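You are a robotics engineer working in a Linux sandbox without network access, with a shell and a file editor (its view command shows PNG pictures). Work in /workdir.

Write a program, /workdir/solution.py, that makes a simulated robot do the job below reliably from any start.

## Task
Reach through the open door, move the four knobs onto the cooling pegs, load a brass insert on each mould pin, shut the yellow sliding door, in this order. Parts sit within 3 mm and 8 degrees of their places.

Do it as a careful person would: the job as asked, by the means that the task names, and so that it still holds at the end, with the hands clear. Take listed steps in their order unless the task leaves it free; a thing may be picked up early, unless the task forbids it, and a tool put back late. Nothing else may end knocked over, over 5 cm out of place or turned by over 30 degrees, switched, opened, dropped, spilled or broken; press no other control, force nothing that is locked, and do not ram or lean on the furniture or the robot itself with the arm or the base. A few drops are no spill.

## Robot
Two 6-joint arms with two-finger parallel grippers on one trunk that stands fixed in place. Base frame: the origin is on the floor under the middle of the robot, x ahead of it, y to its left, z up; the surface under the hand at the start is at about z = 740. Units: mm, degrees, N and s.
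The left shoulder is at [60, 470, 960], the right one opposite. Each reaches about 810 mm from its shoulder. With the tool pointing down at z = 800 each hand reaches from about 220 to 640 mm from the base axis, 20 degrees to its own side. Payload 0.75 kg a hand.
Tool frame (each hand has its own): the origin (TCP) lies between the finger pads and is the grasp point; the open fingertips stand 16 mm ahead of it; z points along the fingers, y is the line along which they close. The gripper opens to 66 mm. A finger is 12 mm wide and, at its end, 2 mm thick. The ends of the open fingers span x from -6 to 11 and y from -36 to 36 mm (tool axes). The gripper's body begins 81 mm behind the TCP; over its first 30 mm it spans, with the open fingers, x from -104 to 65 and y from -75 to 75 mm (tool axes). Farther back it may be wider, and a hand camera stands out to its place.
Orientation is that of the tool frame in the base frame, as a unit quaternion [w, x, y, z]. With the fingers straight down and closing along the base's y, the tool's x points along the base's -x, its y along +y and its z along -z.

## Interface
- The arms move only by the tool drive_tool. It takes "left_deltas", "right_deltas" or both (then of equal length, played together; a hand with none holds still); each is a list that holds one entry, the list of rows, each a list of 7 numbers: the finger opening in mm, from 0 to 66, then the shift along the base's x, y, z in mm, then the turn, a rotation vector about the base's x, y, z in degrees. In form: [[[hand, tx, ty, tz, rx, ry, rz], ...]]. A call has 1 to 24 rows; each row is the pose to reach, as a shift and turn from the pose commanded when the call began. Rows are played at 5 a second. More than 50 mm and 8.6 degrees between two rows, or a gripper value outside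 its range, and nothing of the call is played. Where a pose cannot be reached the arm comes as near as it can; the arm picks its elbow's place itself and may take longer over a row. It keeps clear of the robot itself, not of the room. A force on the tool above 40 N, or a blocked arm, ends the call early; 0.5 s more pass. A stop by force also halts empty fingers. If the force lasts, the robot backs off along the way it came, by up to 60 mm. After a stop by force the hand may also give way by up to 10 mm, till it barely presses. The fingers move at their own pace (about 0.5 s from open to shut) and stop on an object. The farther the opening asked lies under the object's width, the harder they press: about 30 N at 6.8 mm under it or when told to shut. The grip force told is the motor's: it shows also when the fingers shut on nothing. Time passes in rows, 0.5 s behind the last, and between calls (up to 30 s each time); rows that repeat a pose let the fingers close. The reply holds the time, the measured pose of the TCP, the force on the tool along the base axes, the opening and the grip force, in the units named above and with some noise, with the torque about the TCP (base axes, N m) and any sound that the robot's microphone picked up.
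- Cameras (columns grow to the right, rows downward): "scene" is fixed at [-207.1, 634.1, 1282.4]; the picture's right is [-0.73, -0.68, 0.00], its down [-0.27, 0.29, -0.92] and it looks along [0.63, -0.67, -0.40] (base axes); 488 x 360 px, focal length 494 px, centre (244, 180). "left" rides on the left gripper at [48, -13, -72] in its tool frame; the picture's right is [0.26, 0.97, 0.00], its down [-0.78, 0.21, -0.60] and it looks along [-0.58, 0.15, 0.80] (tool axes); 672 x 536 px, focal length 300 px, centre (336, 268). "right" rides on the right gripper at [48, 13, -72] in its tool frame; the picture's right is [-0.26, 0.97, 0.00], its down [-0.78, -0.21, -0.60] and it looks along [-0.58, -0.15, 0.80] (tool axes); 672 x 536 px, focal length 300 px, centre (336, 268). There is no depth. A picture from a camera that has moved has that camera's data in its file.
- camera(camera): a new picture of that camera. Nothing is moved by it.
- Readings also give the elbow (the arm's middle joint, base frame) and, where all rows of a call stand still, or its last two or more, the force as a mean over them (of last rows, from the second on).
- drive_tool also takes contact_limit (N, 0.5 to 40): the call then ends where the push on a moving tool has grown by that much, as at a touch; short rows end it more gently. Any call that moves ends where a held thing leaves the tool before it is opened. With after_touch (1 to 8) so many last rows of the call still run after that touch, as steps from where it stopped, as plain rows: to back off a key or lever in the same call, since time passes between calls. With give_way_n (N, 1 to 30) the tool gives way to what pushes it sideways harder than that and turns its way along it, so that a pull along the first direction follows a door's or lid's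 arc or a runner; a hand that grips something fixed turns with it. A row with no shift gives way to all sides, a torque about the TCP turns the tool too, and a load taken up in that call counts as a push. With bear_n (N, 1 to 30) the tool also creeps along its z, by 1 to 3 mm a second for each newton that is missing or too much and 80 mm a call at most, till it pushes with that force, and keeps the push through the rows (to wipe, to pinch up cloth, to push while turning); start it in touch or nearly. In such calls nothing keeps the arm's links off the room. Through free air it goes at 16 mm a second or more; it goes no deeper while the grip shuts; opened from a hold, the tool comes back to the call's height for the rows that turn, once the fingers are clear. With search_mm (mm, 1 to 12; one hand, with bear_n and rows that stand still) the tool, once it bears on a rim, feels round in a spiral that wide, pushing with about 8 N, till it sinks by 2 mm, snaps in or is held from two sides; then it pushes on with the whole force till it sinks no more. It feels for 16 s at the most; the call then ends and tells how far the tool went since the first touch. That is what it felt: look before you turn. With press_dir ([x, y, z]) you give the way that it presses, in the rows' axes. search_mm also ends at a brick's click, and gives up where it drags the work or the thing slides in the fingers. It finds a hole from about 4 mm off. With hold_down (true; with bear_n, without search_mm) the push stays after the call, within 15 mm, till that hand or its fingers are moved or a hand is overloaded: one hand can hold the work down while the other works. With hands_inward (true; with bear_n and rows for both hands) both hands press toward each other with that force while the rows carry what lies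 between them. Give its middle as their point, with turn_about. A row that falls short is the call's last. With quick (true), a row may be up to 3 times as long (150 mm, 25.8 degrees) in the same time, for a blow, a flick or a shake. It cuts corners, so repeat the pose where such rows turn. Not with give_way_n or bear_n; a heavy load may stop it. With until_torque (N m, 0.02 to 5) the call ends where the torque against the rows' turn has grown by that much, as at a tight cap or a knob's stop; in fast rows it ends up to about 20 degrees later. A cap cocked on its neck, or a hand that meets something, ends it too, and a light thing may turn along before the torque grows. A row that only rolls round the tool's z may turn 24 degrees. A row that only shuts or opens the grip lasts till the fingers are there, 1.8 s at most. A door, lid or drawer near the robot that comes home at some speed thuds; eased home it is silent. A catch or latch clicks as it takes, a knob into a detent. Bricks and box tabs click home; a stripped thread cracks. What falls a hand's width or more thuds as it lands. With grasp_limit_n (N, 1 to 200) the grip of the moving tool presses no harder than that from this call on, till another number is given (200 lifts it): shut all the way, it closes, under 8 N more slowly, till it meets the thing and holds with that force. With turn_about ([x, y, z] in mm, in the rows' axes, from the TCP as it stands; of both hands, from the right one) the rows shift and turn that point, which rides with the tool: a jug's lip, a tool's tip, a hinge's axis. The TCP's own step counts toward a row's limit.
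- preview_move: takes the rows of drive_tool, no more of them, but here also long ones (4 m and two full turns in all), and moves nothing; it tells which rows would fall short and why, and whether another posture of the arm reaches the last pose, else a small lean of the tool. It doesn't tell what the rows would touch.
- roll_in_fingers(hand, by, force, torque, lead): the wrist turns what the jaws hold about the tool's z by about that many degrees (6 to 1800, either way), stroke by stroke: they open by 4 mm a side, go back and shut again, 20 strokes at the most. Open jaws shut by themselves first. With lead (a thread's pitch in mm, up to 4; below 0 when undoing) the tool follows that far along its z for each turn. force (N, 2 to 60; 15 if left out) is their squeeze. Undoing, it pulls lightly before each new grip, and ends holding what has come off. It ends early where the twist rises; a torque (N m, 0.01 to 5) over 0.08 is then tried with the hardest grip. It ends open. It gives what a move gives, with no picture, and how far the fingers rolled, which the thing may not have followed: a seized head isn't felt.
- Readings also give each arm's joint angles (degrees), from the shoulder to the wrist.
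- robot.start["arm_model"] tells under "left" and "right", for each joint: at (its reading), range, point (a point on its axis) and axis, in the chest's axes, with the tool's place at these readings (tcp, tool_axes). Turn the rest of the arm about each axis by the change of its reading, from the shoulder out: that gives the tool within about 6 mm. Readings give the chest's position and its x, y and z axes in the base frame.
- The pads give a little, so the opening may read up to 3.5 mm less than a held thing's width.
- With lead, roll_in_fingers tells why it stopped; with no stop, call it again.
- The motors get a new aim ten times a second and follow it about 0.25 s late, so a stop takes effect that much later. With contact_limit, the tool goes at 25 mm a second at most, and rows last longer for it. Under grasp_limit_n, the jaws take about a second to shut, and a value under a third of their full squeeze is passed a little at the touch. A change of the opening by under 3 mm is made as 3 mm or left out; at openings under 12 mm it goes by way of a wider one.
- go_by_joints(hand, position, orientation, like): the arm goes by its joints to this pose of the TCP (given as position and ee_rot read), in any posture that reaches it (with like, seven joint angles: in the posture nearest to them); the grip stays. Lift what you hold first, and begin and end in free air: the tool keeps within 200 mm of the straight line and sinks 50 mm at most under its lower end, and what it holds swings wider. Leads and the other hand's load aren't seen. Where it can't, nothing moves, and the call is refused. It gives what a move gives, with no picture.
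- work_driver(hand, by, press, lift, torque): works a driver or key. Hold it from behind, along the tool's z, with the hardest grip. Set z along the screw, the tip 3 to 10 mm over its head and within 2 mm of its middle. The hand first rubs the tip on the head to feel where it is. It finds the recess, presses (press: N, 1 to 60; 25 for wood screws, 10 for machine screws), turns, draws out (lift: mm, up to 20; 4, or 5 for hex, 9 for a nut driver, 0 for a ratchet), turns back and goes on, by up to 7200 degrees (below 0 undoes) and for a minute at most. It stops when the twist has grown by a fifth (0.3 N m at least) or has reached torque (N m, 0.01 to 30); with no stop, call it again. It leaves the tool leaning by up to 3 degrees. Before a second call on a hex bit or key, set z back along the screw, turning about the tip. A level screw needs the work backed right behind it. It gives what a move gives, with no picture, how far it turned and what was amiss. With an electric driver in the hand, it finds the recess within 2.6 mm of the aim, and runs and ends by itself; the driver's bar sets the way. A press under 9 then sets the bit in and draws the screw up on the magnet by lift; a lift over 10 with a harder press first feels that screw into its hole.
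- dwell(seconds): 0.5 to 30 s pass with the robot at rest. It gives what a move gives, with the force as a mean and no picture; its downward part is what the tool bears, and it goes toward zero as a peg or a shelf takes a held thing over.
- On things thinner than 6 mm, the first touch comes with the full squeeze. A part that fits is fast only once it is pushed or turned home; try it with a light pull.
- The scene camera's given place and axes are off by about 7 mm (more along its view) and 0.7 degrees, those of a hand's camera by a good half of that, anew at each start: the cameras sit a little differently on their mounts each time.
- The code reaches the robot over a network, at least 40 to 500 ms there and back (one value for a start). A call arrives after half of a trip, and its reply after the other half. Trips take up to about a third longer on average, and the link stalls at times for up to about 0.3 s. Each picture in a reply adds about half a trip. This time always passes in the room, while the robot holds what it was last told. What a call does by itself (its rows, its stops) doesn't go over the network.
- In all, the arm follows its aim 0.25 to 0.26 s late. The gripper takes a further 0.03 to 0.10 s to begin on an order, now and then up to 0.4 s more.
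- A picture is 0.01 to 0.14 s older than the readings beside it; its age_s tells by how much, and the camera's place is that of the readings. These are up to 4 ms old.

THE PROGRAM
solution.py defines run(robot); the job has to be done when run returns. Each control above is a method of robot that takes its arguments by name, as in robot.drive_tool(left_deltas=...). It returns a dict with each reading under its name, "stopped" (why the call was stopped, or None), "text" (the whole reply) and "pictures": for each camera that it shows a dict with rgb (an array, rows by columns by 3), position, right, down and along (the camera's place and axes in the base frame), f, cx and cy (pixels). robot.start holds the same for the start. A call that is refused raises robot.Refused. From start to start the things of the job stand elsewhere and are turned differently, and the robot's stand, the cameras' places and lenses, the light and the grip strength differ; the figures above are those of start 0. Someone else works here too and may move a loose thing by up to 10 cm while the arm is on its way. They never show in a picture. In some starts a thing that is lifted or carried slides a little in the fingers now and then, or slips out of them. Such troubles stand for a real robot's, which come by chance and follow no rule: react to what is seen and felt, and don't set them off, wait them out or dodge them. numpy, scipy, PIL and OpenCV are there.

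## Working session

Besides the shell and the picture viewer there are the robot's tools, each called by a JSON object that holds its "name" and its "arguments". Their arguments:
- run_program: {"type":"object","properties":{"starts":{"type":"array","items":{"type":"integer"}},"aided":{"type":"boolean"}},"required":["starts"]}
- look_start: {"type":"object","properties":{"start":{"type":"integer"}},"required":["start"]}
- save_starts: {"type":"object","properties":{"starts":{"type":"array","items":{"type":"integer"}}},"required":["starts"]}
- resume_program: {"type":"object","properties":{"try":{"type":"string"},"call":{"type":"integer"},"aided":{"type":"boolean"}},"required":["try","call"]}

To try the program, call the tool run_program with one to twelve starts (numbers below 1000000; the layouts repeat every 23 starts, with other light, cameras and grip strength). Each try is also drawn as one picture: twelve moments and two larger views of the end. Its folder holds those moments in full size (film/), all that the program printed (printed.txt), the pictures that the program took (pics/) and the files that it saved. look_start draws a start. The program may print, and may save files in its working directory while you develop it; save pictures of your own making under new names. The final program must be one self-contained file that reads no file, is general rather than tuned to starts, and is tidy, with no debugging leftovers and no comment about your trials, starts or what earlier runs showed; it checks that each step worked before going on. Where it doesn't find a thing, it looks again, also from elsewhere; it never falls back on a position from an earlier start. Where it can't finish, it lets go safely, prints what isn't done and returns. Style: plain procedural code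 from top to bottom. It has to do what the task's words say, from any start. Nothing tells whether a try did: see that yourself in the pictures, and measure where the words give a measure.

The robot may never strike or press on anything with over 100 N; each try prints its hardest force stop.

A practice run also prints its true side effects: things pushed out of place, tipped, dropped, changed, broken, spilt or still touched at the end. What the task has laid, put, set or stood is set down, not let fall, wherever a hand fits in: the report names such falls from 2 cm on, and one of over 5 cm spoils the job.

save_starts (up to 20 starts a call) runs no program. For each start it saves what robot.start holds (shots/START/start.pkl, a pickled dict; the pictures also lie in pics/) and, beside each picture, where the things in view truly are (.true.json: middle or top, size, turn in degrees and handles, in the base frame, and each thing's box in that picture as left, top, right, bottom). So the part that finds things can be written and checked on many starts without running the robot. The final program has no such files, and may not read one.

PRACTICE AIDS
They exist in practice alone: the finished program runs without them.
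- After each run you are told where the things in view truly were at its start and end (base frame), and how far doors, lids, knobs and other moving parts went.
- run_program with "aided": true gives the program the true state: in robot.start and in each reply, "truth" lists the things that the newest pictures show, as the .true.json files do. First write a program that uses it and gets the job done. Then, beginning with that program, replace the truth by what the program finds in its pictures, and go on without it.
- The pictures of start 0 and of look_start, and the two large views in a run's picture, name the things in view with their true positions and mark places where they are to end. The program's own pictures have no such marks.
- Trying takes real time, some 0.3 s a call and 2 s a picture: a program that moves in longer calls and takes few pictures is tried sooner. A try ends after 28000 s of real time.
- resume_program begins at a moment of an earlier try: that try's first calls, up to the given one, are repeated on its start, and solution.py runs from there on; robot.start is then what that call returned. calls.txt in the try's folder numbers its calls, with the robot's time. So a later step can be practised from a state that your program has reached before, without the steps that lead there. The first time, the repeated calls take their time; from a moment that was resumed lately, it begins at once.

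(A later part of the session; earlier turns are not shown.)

View /workdir/pics/m.png

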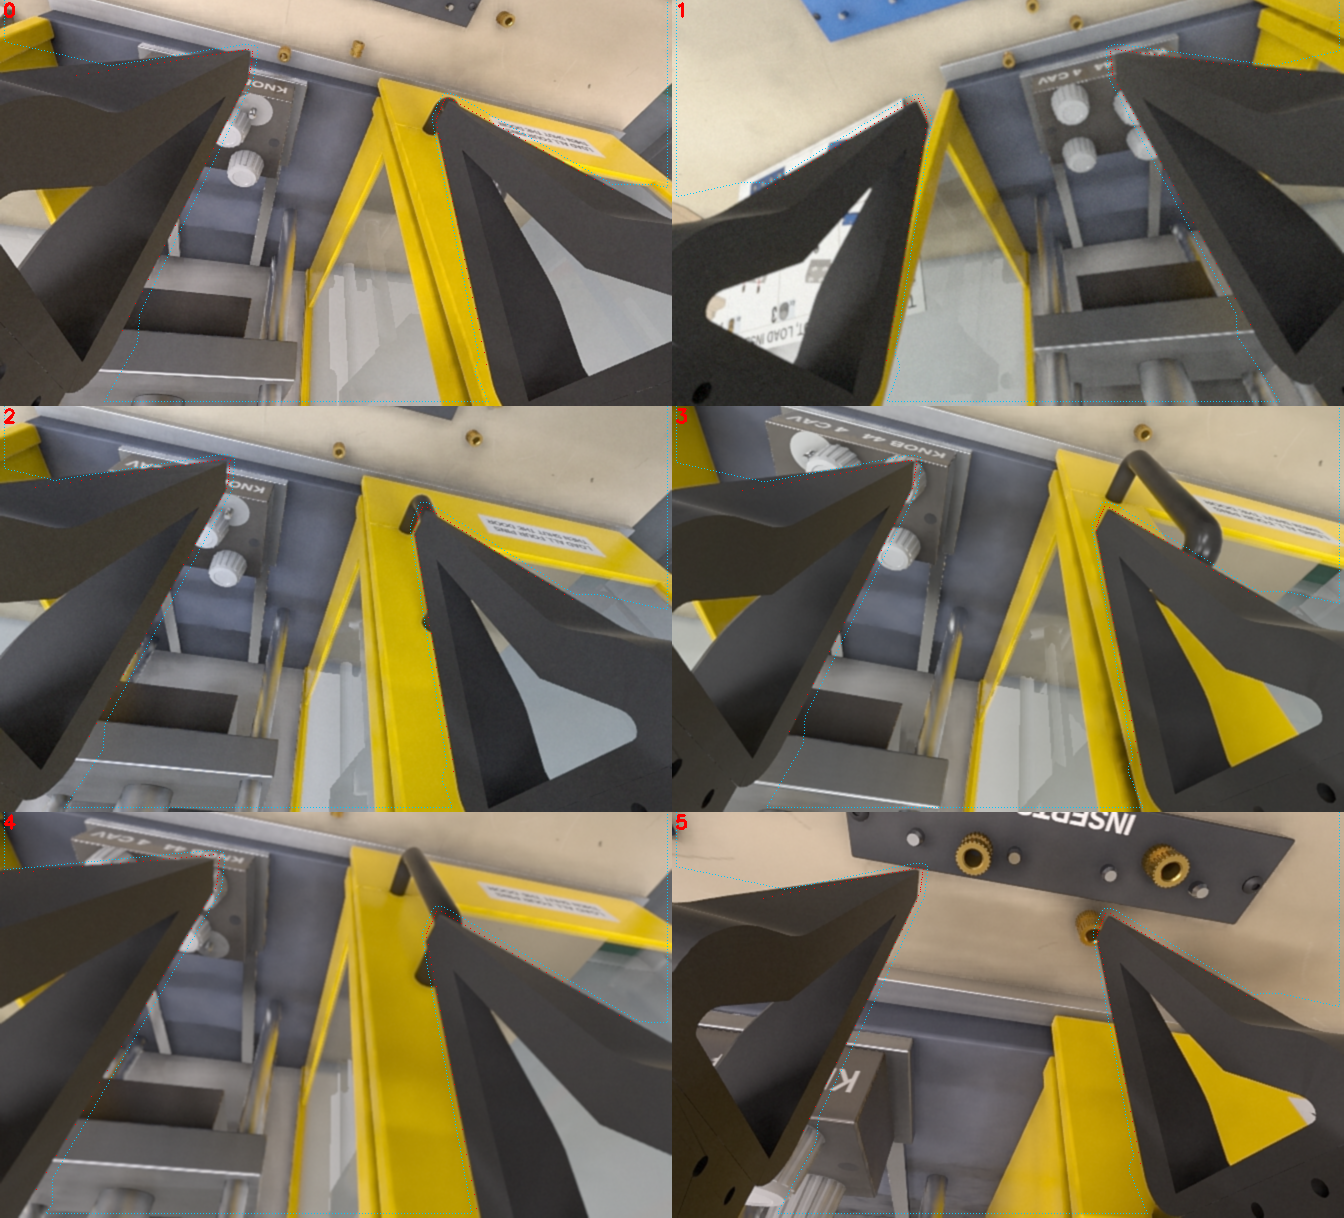

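```bash
cd /workdir; ls; wc -l src/*.py dev/*.py
```

```text
dev
pics
runs
shots
solution.py
src
start0
tab.py
  649 src/p1.py
   35 dev/base0.py
   40 dev/base1.py
   18 dev/e1.py
   24 dev/e2.py
   31 dev/e3.py
   17 dev/e4.py
   18 dev/e5.py
   58 dev/geo.py
   19 dev/kin.py
   15 dev/mont.py
   21 dev/off.py
   12 dev/plot.py
   31 dev/t1.py
   23 dev/t10.py
   31 dev/t11.py
   19 dev/t12.py
   17 dev/t13.py
   36 dev/t14.py
   16 dev/t2.py
   12 dev/t3.py
   13 dev/t4.py
    8 dev/t5.py
    7 dev/t6.py
   20 dev/t7.py
   23 dev/t8.py
   24 dev/t9.py
 1237 total
```

```bash
cd /workdir; cat src/p1.py
```

```text
"""Take the four knobs off the mould, load a brass insert on each pin and shut the door.

The hand cameras see the machine's edges, which tell both where the machine stands and how far the
arms' readings are off. Every part is looked at again before it is gripped, while it is held and
after it is let go. Lengths are in mm, angles in degrees.
"""
from itertools import product
from types import SimpleNamespace

import cv2
import numpy as np
from scipy.linalg import block_diag
from scipy.sparse.csgraph import dijkstra
from scipy.spatial.transform import Rotation

UP = np.array([0.0, 0.0, 1.0])
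HANDS = ("left", "right")

# ---------------------------------------------------------------------------------------------
# The equipment. x and y count from the middle of the mould, z from the floor. Each frame has its
# own shift and turn, which is measured; the machine's carries the others.
# ---------------------------------------------------------------------------------------------
FRAMES = ("machine", "mould", "cooling", "rack", "door")
TABLE_Z = 740.0
MOULD_Z = 835.0
PLATE_Z = 752.0
DOOR_TRAVEL = 395.0
HANDLE = np.array([-126.0, 235.0, 930.0])
DISC_RADIUS = 24.0
PIN_RADIUS, PIN_TOP_RADIUS = 4.0, 2.6
PIN_HEIGHT = {"mould": 15.0, "cooling": 12.0, "rack": 12.0}
PINS = {
    "mould": [(x, y, MOULD_Z) for x in (42.0, -42.0) for y in (43.5, -43.5)],
    "cooling": [(-192.0, -190.4 + 70.5 * k, PLATE_Z) for k in (1.5, 0.5, -0.5, -1.5)],
    "rack": [(-191.0, 170.0 + 51.0 * k, PLATE_Z) for k in (1.5, 0.5, -0.5, -1.5)],
}

# Colour mixes (red, green, blue) that are higher inside an outline than outside.
YELLOW = np.array([0.5, 0.5, -1.0])
BLUISH = np.array([-1.0, 0.0, 1.0])
STEEL = np.array([-4.0, 0.0, 4.0])
BRIGHT = np.array([0.33, 0.34, 0.33])
REDDISH = np.array([1.0, 0.0, 0.0])
BRASS = np.array([1.2, 0.0, -2.0])
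ANY_COLOUR = np.array([[0.33, 2.0, 1.0], [0.34, 0.0, -2.0], [0.33, -2.0, 1.0]])

# name: frame, lowest corner, highest corner, colour of the outline if it serves as a landmark
BOXES = {
    "table": ("machine", (-330, -1200, 700), (700, 1200, TABLE_Z), None),
    "sill": ("machine", (-91.5, -210, TABLE_Z), (-66, 600, 754), None),
    "bed": ("machine", (-67, -210.5, TABLE_Z), (440, 210.5, 777), None),
    "slide": ("mould", (-69.5, -97, 783), (69.5, 97, 792), None),
    "runners": ("machine", (-66, -91, 777), (400, 91, 784.5), None),
    "mould": ("mould", (-62.5, -84.5, 792), (62.5, 84.5, MOULD_Z), None),
    "left panel": ("machine", (-47, 201, 777), (380, 206, 857.5), YELLOW),
    "right panel": ("machine", (-47, -206, 777), (380, -201, 857.5), YELLOW),
    "left pane": ("machine", (-47, 202, 860), (440, 206, 1300), None),
    "right pane": ("machine", (-47, -206, 860), (440, -202, 1300), None),
    "left post": ("machine", (-66.5, 195.5, 777), (-47, 210.5, 1300), YELLOW),
    "right post": ("machine", (-66.5, -210.5, 777), (-47, -195.5, 1300), YELLOW),
    "top rail": ("machine", (-100, -215, 1275), (-47, 610, 1320), None),
    "press": ("machine", (170, -150, 925), (420, 150, 1300), None),
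    "door": ("door", (-87, 195, 758), (-75, 605, 1280), YELLOW),
    "handle": ("door", (-132, 229, 866), (-120, 241, 994), -YELLOW),
    "handle foot": ("door", (-126, 229, 864), (-87, 241, 876), None),
    "handle head": ("door", (-126, 229, 984), (-87, 241, 996), None),
    "cooling": ("cooling", (-234, -339.4, TABLE_Z), (-166, -41.4, PLATE_Z), BLUISH),
    "rack": ("rack", (-225, 61, TABLE_Z), (-176, 279, PLATE_Z), -BRIGHT),
}
SILL_EDGE = ("machine", (-91.5, -210, 754), (-40, 600, 754), STEEL)
# Room kept free for the leaflet stand beside the machine, and the robot's own deck (base frame).
LEAFLET_ROOM = [((-150, -750, 740), (200, -225, 830)), ((-110, -750, 740), (200, -225, 920)),
                ((-50, -750, 740), (200, -225, 1010)), ((-215, -750, 740), (200, -400, 800))]
DECK = ((-220, -620, 780), (178, 620, 833))

# rings: (radius, height above the middle) of the part's convex outline; face: radius of its top
KNOB = SimpleNamespace(name="knob", rings=((22, -14), (19, 9), (15.5, 14)), half=14.0, radius=22.0,
                       colour=ANY_COLOUR, goal="cooling", opening=60.0, gaps=(33, 46), grip_at=0.0)
INSERT = SimpleNamespace(name="insert", rings=((8, -9), (8, 9)), half=9.0, radius=8.0,
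                         colour=BRASS, goal="mould", opening=36.0, gaps=(10, 19), grip_at=3.0)
BORE_RADIUS = 4.6

# ---------------------------------------------------------------------------------------------
# The hand (tool frame). A finger's y counts outward from its gripping face.
# ---------------------------------------------------------------------------------------------
GRIP_POINT = np.array([3.0, 0.0, 10.0])
FINGER_EDGES = np.array([[(8.5, 0.0, 17.0), (0.0, 0.0, 15.5)],
                         [(0.0, 0.0, 15.5), (-29.0, 8.5, -50.0)],
                         [(8.5, 1.0, 17.0), (18.0, 18.0, -32.0)]])
FINGER_PIECES = [np.array(p, float) for p in (
    [(8.5, 0, 17), (0, 0, 15.5), (8.5, 2, 17), (0, 2, 15.5), (-29, 8, -50), (-29, 25, -50),
     (17, 6, -33), (18, 19, -33), (15, 8, -55), (15, 25, -55)],
    [(x, y, z) for x, z in ((17, -33), (27, -42), (28, -48), (24, -56), (21, -66), (-29, -50),
                            (-25, -66)) for y in (6, 25)])]
# Half the dead band of each joint, and the joints' range with some room to spare.
PLAY = np.array([0.13, 0.78, 0.38, 0.15, 0.15, 0.15])
JOINT_LOW = np.array([-120.0, -60.0, 28.0, -150.0, 14.0, -165.0])
JOINT_HIGH = np.array([120.0, 66.0, 168.0, 150.0, 118.0, 165.0])


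class GiveUp(Exception):
    """A step cannot be done."""


# ---------------------------------------------------------------------------------------------
# Geometry and kinematics
# ---------------------------------------------------------------------------------------------
def unit(v):
    return v / np.maximum(np.linalg.norm(v, axis=-1, keepdims=True), 1e-9)


def rotation(vector):
    return Rotation.from_rotvec(vector, degrees=True).as_matrix()


def rotation_vector(matrix):
    return Rotation.from_matrix(matrix).as_rotvec(degrees=True)


def about(axis, angle):
    """Rotation matrices about the axis of that index, for an angle or an array of them."""
    angle = np.radians(angle)
    i, j = (axis + 1) % 3, (axis + 2) % 3
    matrix = np.zeros(np.shape(angle) + (3, 3))
    matrix[..., axis, axis] = 1.0
    matrix[..., i, i] = matrix[..., j, j] = np.cos(angle)
    matrix[..., j, i] = np.sin(angle)
    matrix[..., i, j] = -np.sin(angle)
    return matrix


def angle_between(a, b):
    return np.degrees(np.arccos(np.clip(np.sum(unit(a) * unit(b), axis=-1), -1, 1)))


def across(axis):
    """Two unit vectors square to the axis and to each other; the first is level."""
    first = unit(np.cross(UP, axis)) if abs(axis[2]) < 0.9999 else np.array([0.0, 1.0, 0.0])
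    return np.array([first, np.cross(axis, first)])


def hand_attitude(yaw, lean):
    """Tool axes with the fingers closing level and leaning from straight down toward yaw."""
    return about(2, yaw) @ about(1, 180.0 - np.asarray(lean))


def chain(arm, q):
    """Elbow, wrist, TCP and tool axes for one or many sets of the six joint angles."""
    q = np.asarray(q, float)
    swing = about(2, arm.side * q[..., 0])
    elbow = arm.shoulder + (swing @ about(1, q[..., 1] + arm.crook))[..., 2] * arm.lengths[0]
    forearm = swing @ about(1, q[..., 1] + q[..., 2])
    wrist = elbow + forearm[..., 2] * arm.lengths[1]
    axes = (forearm @ about(2, arm.side * q[..., 3]) @ about(1, q[..., 4])
            @ about(2, arm.side * q[..., 5]))
    return elbow, wrist, wrist + axes[..., 2] * arm.lengths[2], axes


def forward(arm, q):
    return chain(arm, q)[2:]


def inverse(arm, position, axes):
    """Joint angles for one or many tool poses, with the elbow up. Out of reach, the elbow is
    straight, which lies outside the joints' range."""
    upper, fore, hand = arm.lengths
    to_wrist = position - axes[..., 2] * hand - arm.shoulder
    heading = np.degrees(np.arctan2(to_wrist[..., 1], to_wrist[..., 0]))
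    span = np.linalg.norm(to_wrist, axis=-1)
    aim = angle_between(to_wrist, UP)
    rise, drop = (np.degrees(np.arccos(np.clip((a * a + span ** 2 - b * b) / (2 * a * span), -1, 1)))
                  for a, b in ((upper, fore), (fore, upper)))
    rest = np.swapaxes(about(2, heading) @ about(1, aim + drop), -1, -2) @ axes
    return np.stack([arm.side * heading, aim - rise - arm.crook, rise + drop + arm.crook,
                     arm.side * np.degrees(np.arctan2(rest[..., 1, 2], rest[..., 0, 2])),
                     np.degrees(np.arccos(np.clip(rest[..., 2, 2], -1, 1))),
                     arm.side * np.degrees(np.arctan2(rest[..., 2, 1], -rest[..., 2, 0]))], axis=-1)


def joints_near(arm, q, position, axes=None):
    """The joint angles nearest to q that give this position and, if given, these axes."""
    for _ in range(2):
        positions, attitudes = forward(arm, q + np.vstack([np.zeros(6), 0.01 * np.eye(6)]))
        misses = position - positions
        if axes is not None:
            misses = np.hstack([misses, 5 * rotation_vector(axes @ np.swapaxes(attitudes, 1, 2))])
        slope = (misses[0] - misses[1:]).T / 0.01
        q = q + np.linalg.solve(slope.T @ slope + 0.01 * np.eye(6), slope.T @ misses[0])
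    return q


def picture_axes(picture):
    return Rotation.from_matrix(np.column_stack([picture[k] for k in ("right", "down", "along")])
                                ).as_matrix()


def take_reading(arm, reply):
    """Note an arm's joints and grip from a reply; the TCP's reading refines the joints'."""
    coarse = np.delete(np.array(reply[arm.name + "_joint angles"], float), 2)
    arm.q = joints_near(arm, coarse, np.array(reply[arm.name + "_position"], float))
    arm.gap = float(reply[arm.name + "_finger_gap"])
    arm.force = np.array(reply[arm.name + "_wrist_force"], float)


def new_arm(start, name):
    model = start["arm_model"][name]
    shoulder, elbow, wrist = (np.array(model["point"][k], float) for k in (1, 3, 5))
    upper = elbow - shoulder
    outward = about(2, -np.sign(shoulder[1]) * model["at"][0])[:, 0]
    arm = SimpleNamespace(
        name=name, side=-np.sign(shoulder[1]), index=12 * HANDS.index(name),
        shoulder=shoulder + np.array(start["chest position"]),
        lengths=np.linalg.norm([upper, wrist - elbow, np.array(model["tcp"]) - wrist], axis=1),
        crook=np.degrees(np.arctan2(upper @ outward, upper[2])) - model["at"][1],
        slack=np.zeros(6), opening=66.0, held=None)
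    take_reading(arm, start)
    position, axes = forward(arm, arm.q)
    picture = start["pictures"][name]
    arm.mount = (np.array(picture["position"]) - position) @ axes, axes.T @ picture_axes(picture)
    return arm


# ---------------------------------------------------------------------------------------------
# What is believed about the arms' errors and the equipment's place (a Kalman filter). For each
# arm: six joint offsets, the camera's shift and its turn; for each frame: x, y and turn.
# ---------------------------------------------------------------------------------------------
def new_world(robot):
    arm_spread = [1.0, 1.0, 1.0, 2.5, 2.0, 2.5] + [3.5] * 3 + [0.3] * 3
    frame_spread = [30, 30, 5] + [3, 3, 0.5] + [4, 4, 0.7] * 2 + [1, 6, 0.05]
    return SimpleNamespace(
        robot=robot, arms=[new_arm(robot.start, name) for name in HANDS], parts=[],
        state=np.zeros(39), cov=np.diag(np.square(2 * arm_spread + frame_spread)),
        random=np.random.default_rng(0))


def frame_slice(frame):
    return slice(24 + 3 * FRAMES.index(frame), 27 + 3 * FRAMES.index(frame))


def frame_pose(state, frame):
    """Origin and axes of a frame in the base frame."""
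    x, y, turn = state[frame_slice("machine")]
    origin, axes = np.array([x, y, 0.0]), about(2, turn)
    if frame != "machine":
        x, y, turn = state[frame_slice(frame)]
        origin, axes = origin + axes @ [x, y, 0.0], axes @ about(2, turn)
    return origin, axes


def placed(state, frame, points):
    origin, axes = frame_pose(state, frame)
    return origin + np.asarray(points, float) @ axes.T


def true_joints(world, arm):
    return arm.q + world.state[arm.index:arm.index + 6]


def tool_pose(world, arm):
    return forward(arm, true_joints(world, arm))


def camera_at(state, view):
    """The camera of a view, with the errors of this state taken out."""
    errors = state[view.arm.index:view.arm.index + 12]
    position, axes = forward(view.arm, view.q + errors[:6])
    return SimpleNamespace(position=position + axes @ (view.arm.mount[0] + errors[6:9]),
                           axes=axes @ rotation(errors[9:]) @ view.arm.mount[1],
                           f=view.f, centre=view.centre, tool=(position, axes))


def fit_step(misses, estimate, prior, prior_cov, scale):
    """One robust Gauss-Newton step. misses(x) gives errors in units of their spread; those over
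    scale count less and less. Returns the new estimate and its covariance."""
    now = misses(estimate)
    slope = np.array([(misses(estimate + 0.01 * d) - now) / 0.01 for d in np.eye(len(estimate))]).T
    stiffness = np.linalg.inv(prior_cov)
    step = np.zeros(len(estimate))
    for _ in range(6):
        weighted = slope.T / (1 + ((now + slope @ step) / scale) ** 2) ** 2
        cov = np.linalg.inv(weighted @ slope + stiffness)
        step = cov @ (stiffness @ (prior - estimate) - weighted @ now)
    return estimate + step, cov


# ---------------------------------------------------------------------------------------------
# Distances to the equipment and the parts
# ---------------------------------------------------------------------------------------------
def pin_places(world, frame):
    return placed(world.state, frame, PINS[frame])


def solids(world, without=(), keep_free=True):
    """Boxes (origin, axes, middle, half size) and cones (middle, axis, half height, radius at the
    foot, radius at the top) of all that stands about, except the named boxes and given parts."""
    boxes = [(frame_pose(world.state, frame), low, high)
             for name, (frame, low, high, _) in BOXES.items() if name not in without]
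    boxes.append(((np.zeros(3), np.eye(3)), *DECK))
    if keep_free:
        boxes += [(frame_pose(world.state, "machine"), low, high) for low, high in LEAFLET_ROOM]
    cones = [(foot + UP * height / 2, UP, height / 2, PIN_RADIUS, PIN_RADIUS)
             for frame, height in PIN_HEIGHT.items() if "pins" not in without
             for foot in pin_places(world, frame)]
    cones += [(p.centre, p.axis, p.kind.half, p.kind.radius, p.kind.rings[1][0])
              for p in world.parts
              if not any(p is other for other in (*without, *(a.held for a in world.arms)))]
    return [(*pose, np.add(high, low) / 2, np.subtract(high, low) / 2)
            for pose, low, high in boxes], cones


def distance_to(obstacles, points):
    """Signed distance from each point to the nearest obstacle."""
    boxes, cones = obstacles
    flat = points.reshape(-1, 3)
< truncated lines 315-349 >
...near(arm, arm.q, np.array(picture["position"]) - axes @ arm.mount[0], axes)
    rgb = np.asarray(picture["rgb"], np.float32)[..., :3]
    return SimpleNamespace(arm=arm, q=q, gap=arm.gap, f=float(picture["f"]),
                           centre=np.array([picture["cx"], picture["cy"]], float),
                           rgb=cv2.GaussianBlur(rgb, (0, 0), 0.7))


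def project(camera, points):
    local = (points - camera.position) @ camera.axes
    return camera.centre + camera.f * local[..., :2] / np.maximum(local[..., 2:], 1.0)


def rays_through(camera, pixels):
    flat = (pixels - camera.centre) / camera.f
    return unit(np.concatenate([flat, np.ones(flat.shape[:-1] + (1,))], axis=-1) @ camera.axes.T)


def sample(image, pixels, mode=cv2.INTER_LINEAR):
    """The image's values at pixels of any shape."""
    flat = np.clip(pixels.reshape(-1, 2) - 0.5, -9, 9999).astype(np.float32)
    grid = np.resize(flat, (len(flat) // 1000 + 1, 1000, 2))
    values = cv2.remap(image, grid, None, mode, borderMode=cv2.BORDER_REPLICATE)
    return values.reshape(-1, *image.shape[2:])[:len(flat)].reshape(pixels.shape[:-1] + image.shape[2:])


def finger_points(camera, gap, side, points):
    position, axes = camera.tool
    return position + ((points + [0, gap / 2, 0]) * [1, side, 1]) @ axes.T


def set_camera(world, view, rim=3):
    """Give the view its camera as now believed, and mark what the fingers leave free."""
    view.camera = camera_at(world.state, view)
    free = np.ones(view.rgb.shape[:2], np.uint8)
    for side, piece in product((-1, 1), FINGER_PIECES):
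        corners = project(view.camera, finger_points(view.camera, view.gap, side, piece))
        cv2.fillConvexPoly(free, cv2.convexHull(np.round(corners).astype(np.int32)), 0)
    free[[0, -1]] = free[:, [0, -1]] = 0
    view.free = cv2.erode(free, np.ones((2 * rim + 1, 2 * rim + 1), np.uint8))


def in_picture(view, points):
    ahead = (points - view.camera.position) @ view.camera.axes[:, 2] > 20
    return ahead & (sample(view.free, project(view.camera, points), cv2.INTER_NEAREST) > 0)


def in_sight(view, obstacles, points):
    """Which points no obstacle hides from the camera."""
    gone = np.zeros(len(points))
    length = np.linalg.norm(view.camera.position - points, axis=1)
    toward = unit(view.camera.position - points)
    seen = np.ones(len(points), bool)
    for _ in range(22):
        room = distance_to(obstacles, points + toward * np.minimum(gone, length)[:, None])
        seen &= (room > -0.7) | (gone == 0)
        gone += np.maximum(room, 2.5 + gone / 15)
    return seen


def circle(centre, axis, radius, count=40):
    turn = np.linspace(0, 2 * np.pi, count, endpoint=False)
    return centre + radius * np.column_stack([np.cos(turn), np.sin(turn)]) @ across(axis)


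def round_outline(camera, corners, count):
    """Points along the outline of a convex body, and the outward normals in the picture."""
    pixels = project(camera, corners)
    hull = cv2.convexHull(pixels.astype(np.float32), returnPoints=False)[:, 0]
    hull = np.append(hull, hull[0])
    run = np.append(0, np.cumsum(np.linalg.norm(np.diff(pixels[hull], axis=0), axis=1)))
    stops = np.linspace(0, run[-1], count, endpoint=False)
    points = np.column_stack([np.interp(stops, run, corners[hull, k]) for k in range(3)])
    pixels = project(camera, points)
    normals = unit(np.roll(pixels, 1, 0) - np.roll(pixels, -1, 0))[:, ::-1] * [1, -1]
    return points, normals * np.sign(np.sum((pixels - pixels.mean(0)) * normals))


def line_outline(camera, start, end, outward, count):
    """Points along a straight edge, and its normals in the picture on the outward side."""
    points = start + np.outer((np.arange(count) + 0.5) / count, end - start)
    pixels = project(camera, points)
    normals = unit(project(camera, points + unit(end - start)) - pixels)[:, ::-1] * [1, -1]
    side = np.sum((project(camera, points + outward) - pixels) * normals, axis=1)
    return points, normals * np.sign(side)[:, None]


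def box_outlines(camera, pose, low, high):
    """The edges of a box between a face that the camera sees and one that it doesn't."""
    origin, axes = pose
    eye = (camera.position - origin) @ axes
    corners = np.array([low, high], float)
    facing = np.array([eye < corners[0], eye > corners[1]])
    for k, a, b in product(range(3), (0, 1), (0, 1)):
        i, j = (k + 1) % 3, (k + 2) % 3
        if facing[a, i] != facing[b, j] and high[k] - low[k] > 25:
            ends, outward = corners.copy(), np.zeros(3)
            ends[:, i], ends[:, j] = corners[a, i], corners[b, j]
            outward[[i, j]] = 2 * a - 1, 2 * b - 1
            yield line_outline(camera, *(origin + ends @ axes.T), axes @ outward,
                               int((high[k] - low[k]) / 6))


def landmarks(state, camera):
    """The outlines of the equipment, each as frame, colour, points and normals."""
    marks = [(frame, colour, *edge) for frame, low, high, colour in (*BOXES.values(), SILL_EDGE)
             if colour is not None
             for edge in box_outlines(camera, frame_pose(state, frame), low, high)]
    rounds = [("mould", BRIGHT, foot, DISC_RADIUS, 60) for foot in PINS["mould"]]
    rounds += [(frame, REDDISH, foot + UP * PIN_HEIGHT[frame], PIN_TOP_RADIUS, 16)
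               for frame in ("cooling", "rack") for foot in PINS[frame]]
    for frame, colour, centre, radius, count in rounds:
        corners = placed(state, frame, circle(np.array(centre), UP, radius))
        if np.all((corners - camera.position) @ camera.axes[:, 2] > 20):
            points, normals = round_outline(camera, corners, count)
            whole = (frame != "mould") | (np.abs((points - placed(state, frame, UP))
                                                 @ frame_pose(state, frame)[1][:, 0]) < 60.5)
            marks.append((frame, colour, points[whole], normals[whole]))
    return marks


def contrast(inside, outside, colour):
    """How much more of a colour lies inside than outside, relative to the brightness."""
    step = (inside - outside) @ colour
    if colour.ndim == 2:
        step = np.linalg.norm(step, axis=-1)
    return step / ((inside + outside) @ BRIGHT / 2 + 25)


def outline_match(view, points, normals, colour, width):
    """For each point from -1 to 1, how well the picture shows an edge there; and which of the
    points lie in the picture."""
    pixels = project(view.camera, points)
    step = contrast(sample(view.rgb, pixels - width * normals),
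                    sample(view.rgb, pixels + width * normals), colour)
    return np.clip(step / 0.4, -1, 1), in_picture(view, points)


def find_edges(view, pixels, normals, colour, reach):
    """The best edge within reach along each normal: its pixel, and whether there is one."""
    offsets = np.arange(-reach - 2.5, reach + 2.6, 0.5)
    profile = sample(view.rgb, pixels[:, None] + offsets[:, None] * normals[:, None])
    inside = (profile[:, :-8] + profile[:, 1:-7] + profile[:, 2:-6] + profile[:, 3:-5]) / 4
    outside = (profile[:, 5:-3] + profile[:, 6:-2] + profile[:, 7:-1] + profile[:, 8:]) / 4
    level = profile.mean(1, keepdims=True)
    steps = contrast(level + (inside - outside) / 2, level - (inside - outside) / 2, colour)
    offsets = offsets[4:-4]
    best = 1 + np.argmax((steps * np.exp(-0.5 * (offsets / reach) ** 2))[:, 1:-1], axis=1)
    rows = np.arange(len(pixels))
    for _ in range(2):
        climb = np.sign(steps[rows, best + 1] - steps[rows, best - 1]).astype(int)
        best = np.clip(np.where(steps[rows, best + climb] > steps[rows, best], best + climb, best),
                       1, len(offsets) - 2)
    before, peak, after = (steps[rows, best + k] for k in (-1, 0, 1))
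    shift = offsets[best] + 0.25 * (after - before) / np.maximum(2 * peak - before - after, 1e-6)
    return pixels + shift[:, None] * normals, (peak > 0.1) & (peak >= np.maximum(before, after))


# ---------------------------------------------------------------------------------------------
# Measuring the camera's mount, the arms' errors and the equipment's place
# ---------------------------------------------------------------------------------------------
def finger_outlines(camera, gap):
    """The fingers' edges near their tips, as points and normals."""
    edges = []
    for side in (-1, 1):
        middle = finger_points(camera, gap, side, np.array([-2.0, 8.0, -15.0]))
        for edge, count in zip(FINGER_EDGES, (10, 30, 30)):
            start, end = finger_points(camera, gap, side, edge)
            edges.append(line_outline(camera, start, end, unit((start + end) / 2 - middle), count))
    return (np.concatenate(column) for column in zip(*edges))


def measure_mount(world, view):
    """Find how the camera sits on the hand from where it sees the open fingers."""
    shift = slice(view.arm.index + 6, view.arm.index + 9)
    camera = camera_at(world.state, view)
    points, normals = finger_outlines(camera, view.gap)
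    best = np.zeros(3)
    for spread, width in ((4.0, 4.0), (1.2, 2.0)):
        tries = best + spread * world.random.normal(size=(4000, 3))
        pixels = project(camera, points - (tries @ camera.tool[1].T)[:, None])
        step = contrast(sample(view.rgb, pixels - width * normals),
                        sample(view.rgb, pixels + width * normals), -BRIGHT)
        best = tries[np.argmax(np.clip(step, -0.3, 0.6).mean(1))]
    estimate = world.state.copy()
    estimate[shift] += best
    for reach in (5.0, 3.0):
        camera = camera_at(estimate, view)
        points, normals = finger_outlines(camera, view.gap)
        edges, found = find_edges(view, project(camera, points), normals, -BRIGHT, reach)

        def misses(state):
            camera = camera_at(state, view)
            points, _ = finger_outlines(camera, view.gap)
            return np.sum((project(camera, points) - edges) * normals, axis=1)[found] / 2.0

        estimate, cov = fit_step(misses, estimate, world.state, world.cov, reach / 4)
    good = np.sum(np.abs(misses(estimate)) < 0.75) > 0.55 * len(points)
    if good:
        world.state, world.cov = estimate, cov
    return good


def measure_attitude(world, view):
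    """Turn the camera till the picture's straight lines run along the machine's axes."""
    grey = (255 * (view.rgb @ BRIGHT / 255) ** 0.6).astype(np.uint8)
    lines = cv2.createLineSegmentDetector().detect(grey)[0].reshape(-1, 2, 2) + 0.5
    lengths = np.linalg.norm(lines[:, 0] - lines[:, 1], axis=1)
    lines, weights = lines[lengths > 25], np.minimum(lengths[lengths > 25], 120)

    def planes(state):
        rays = rays_through(camera_at(state, view), lines)
        return unit(np.cross(rays[:, 0], rays[:, 1])) @ frame_pose(state, "machine")[1]

    normals, best = planes(world.state), np.zeros(3)
    for spread, sharpness in (((7, 7, 20), 0.02), ((1.5, 1.5, 1.5), 0.006)):
        tries = best + world.random.uniform(-1, 1, (12000, 3)) * spread
        off = np.abs(rotation(tries) @ normals.T).min(1)
        best = tries[np.argmax(np.exp(-(off / sharpness) ** 2) @ weights)]

    def attitude(state):
        return frame_pose(state, "machine")[1].T @ camera_at(state, view).axes

    seen, estimate = rotation(best) @ attitude(world.state), world.state
    for _ in range(2):
        estimate, cov = fit_step(lambda s: rotation_vector(attitude(s) @ seen.T) / 0.4,
                                 estimate, world.state, world.cov, 1e3)
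    world.state, world.cov = estimate, cov


def search_frame(world, views, frame, xs, ys, step):
    """Move a frame to where its outlines fit the views best, near any of these shifts."""
    index = frame_slice(frame).start
    nearby = np.array(list(product(np.linspace(-step / 2, step / 2, 11), repeat=2)))
    best = (-np.inf, None)
    for node in product(xs, ys):
        state = world.state.copy()
        state[index:index + 2] = node
        shifts = np.pad(nearby, ((0, 0), (0, 1))) @ frame_pose(state, frame)[1].T
        score = np.zeros(len(nearby))
        for view in views:
            for own, colour, points, normals in landmarks(state, view.camera):
                if frame in ("machine", own):
                    match, shown = outline_match(view, points[::2] + shifts[:, None], normals[::2],
                                                 colour, 4.0)
                    score += np.sum((match - 0.2) * shown, axis=1)
        best = max(best, (score.max(), tuple(node + nearby[np.argmax(score)])))
    world.state[index:index + 2] = best[1]


def measure_place(world, view, reaches=(9.0, 5.0, 3.0)):
    """Fit the equipment's outlines to a view. Returns how many points of each frame fit, and how
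    many should have."""
    drift = np.zeros(len(world.state))
    drift[frame_slice("mould").start:] = [0.2, 0.2, 0.02] * 3 + [0.1, 0.5, 0.0]
    world.cov = world.cov + np.diag(drift ** 2)
    set_camera(world, view)
    obstacles = solids(world, keep_free=False)
    if view.arm.held:
        part = view.arm.held
        obstacles[1].append((part.centre, part.axis, part.kind.half + 2, *[part.kind.radius + 2] * 2))
    marks = landmarks(world.state, view.camera)
    points, normals = (np.concatenate([m[k] for m in marks]) for k in (2, 3))
    owner = np.concatenate([np.full(len(m[2]), k) for k, m in enumerate(marks)])
    shown = in_picture(view, points)
    shown[shown] = in_sight(view, obstacles, points[shown])
    points, normals, owner = points[shown], normals[shown], owner[shown]
    frames = np.array([FRAMES.index(m[0]) for m in marks])[owner]

    def poses(state):
        origins, axes = zip(*(frame_pose(state, frame) for frame in FRAMES))
        return np.array(origins)[frames], np.array(axes)[frames]

    origins, axes = poses(world.state)
    local = np.einsum("ni,nij->nj", points - origins, axes)

    def pixels(state):
        origins, axes = poses(state)
        return project(camera_at(state, view), origins + np.einsum("nij,nj->ni", axes, local))

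    def misses(state):
        return np.sum((pixels(state) - edges) * normals, axis=1)[found] / 1.5

    estimate = world.state
    for reach in reaches:
        edges, found = pixels(estimate), np.zeros(len(points), bool)
        for k in np.unique(owner):
            own = owner == k
            edges[own], found[own] = find_edges(view, edges[own], normals[own], marks[k][1], reach)
        estimate, cov = fit_step(misses, estimate, world.state, world.cov, reach / 3)
    world.state, world.cov = estimate, cov
    set_camera(world, view)
    fitting = frames[found][np.abs(misses(estimate)) < 1.0]
    view.debug = (pixels(estimate), edges, found, normals, points, owner, marks)
    return {frame: (int(np.sum(fitting == k)), int(np.sum(frames == k)))
            for k, frame in enumerate(FRAMES)}


def loosen_arm(world, arm, way):
    """An arm's errors change a little as its posture does."""
    joints = np.arange(arm.index, arm.index + 6)
    world.cov[joints, joints] += np.square([0.04, 0.08, 0.08, 0.1, 0.1, 0.1]) * min(way / 60, 2)
```

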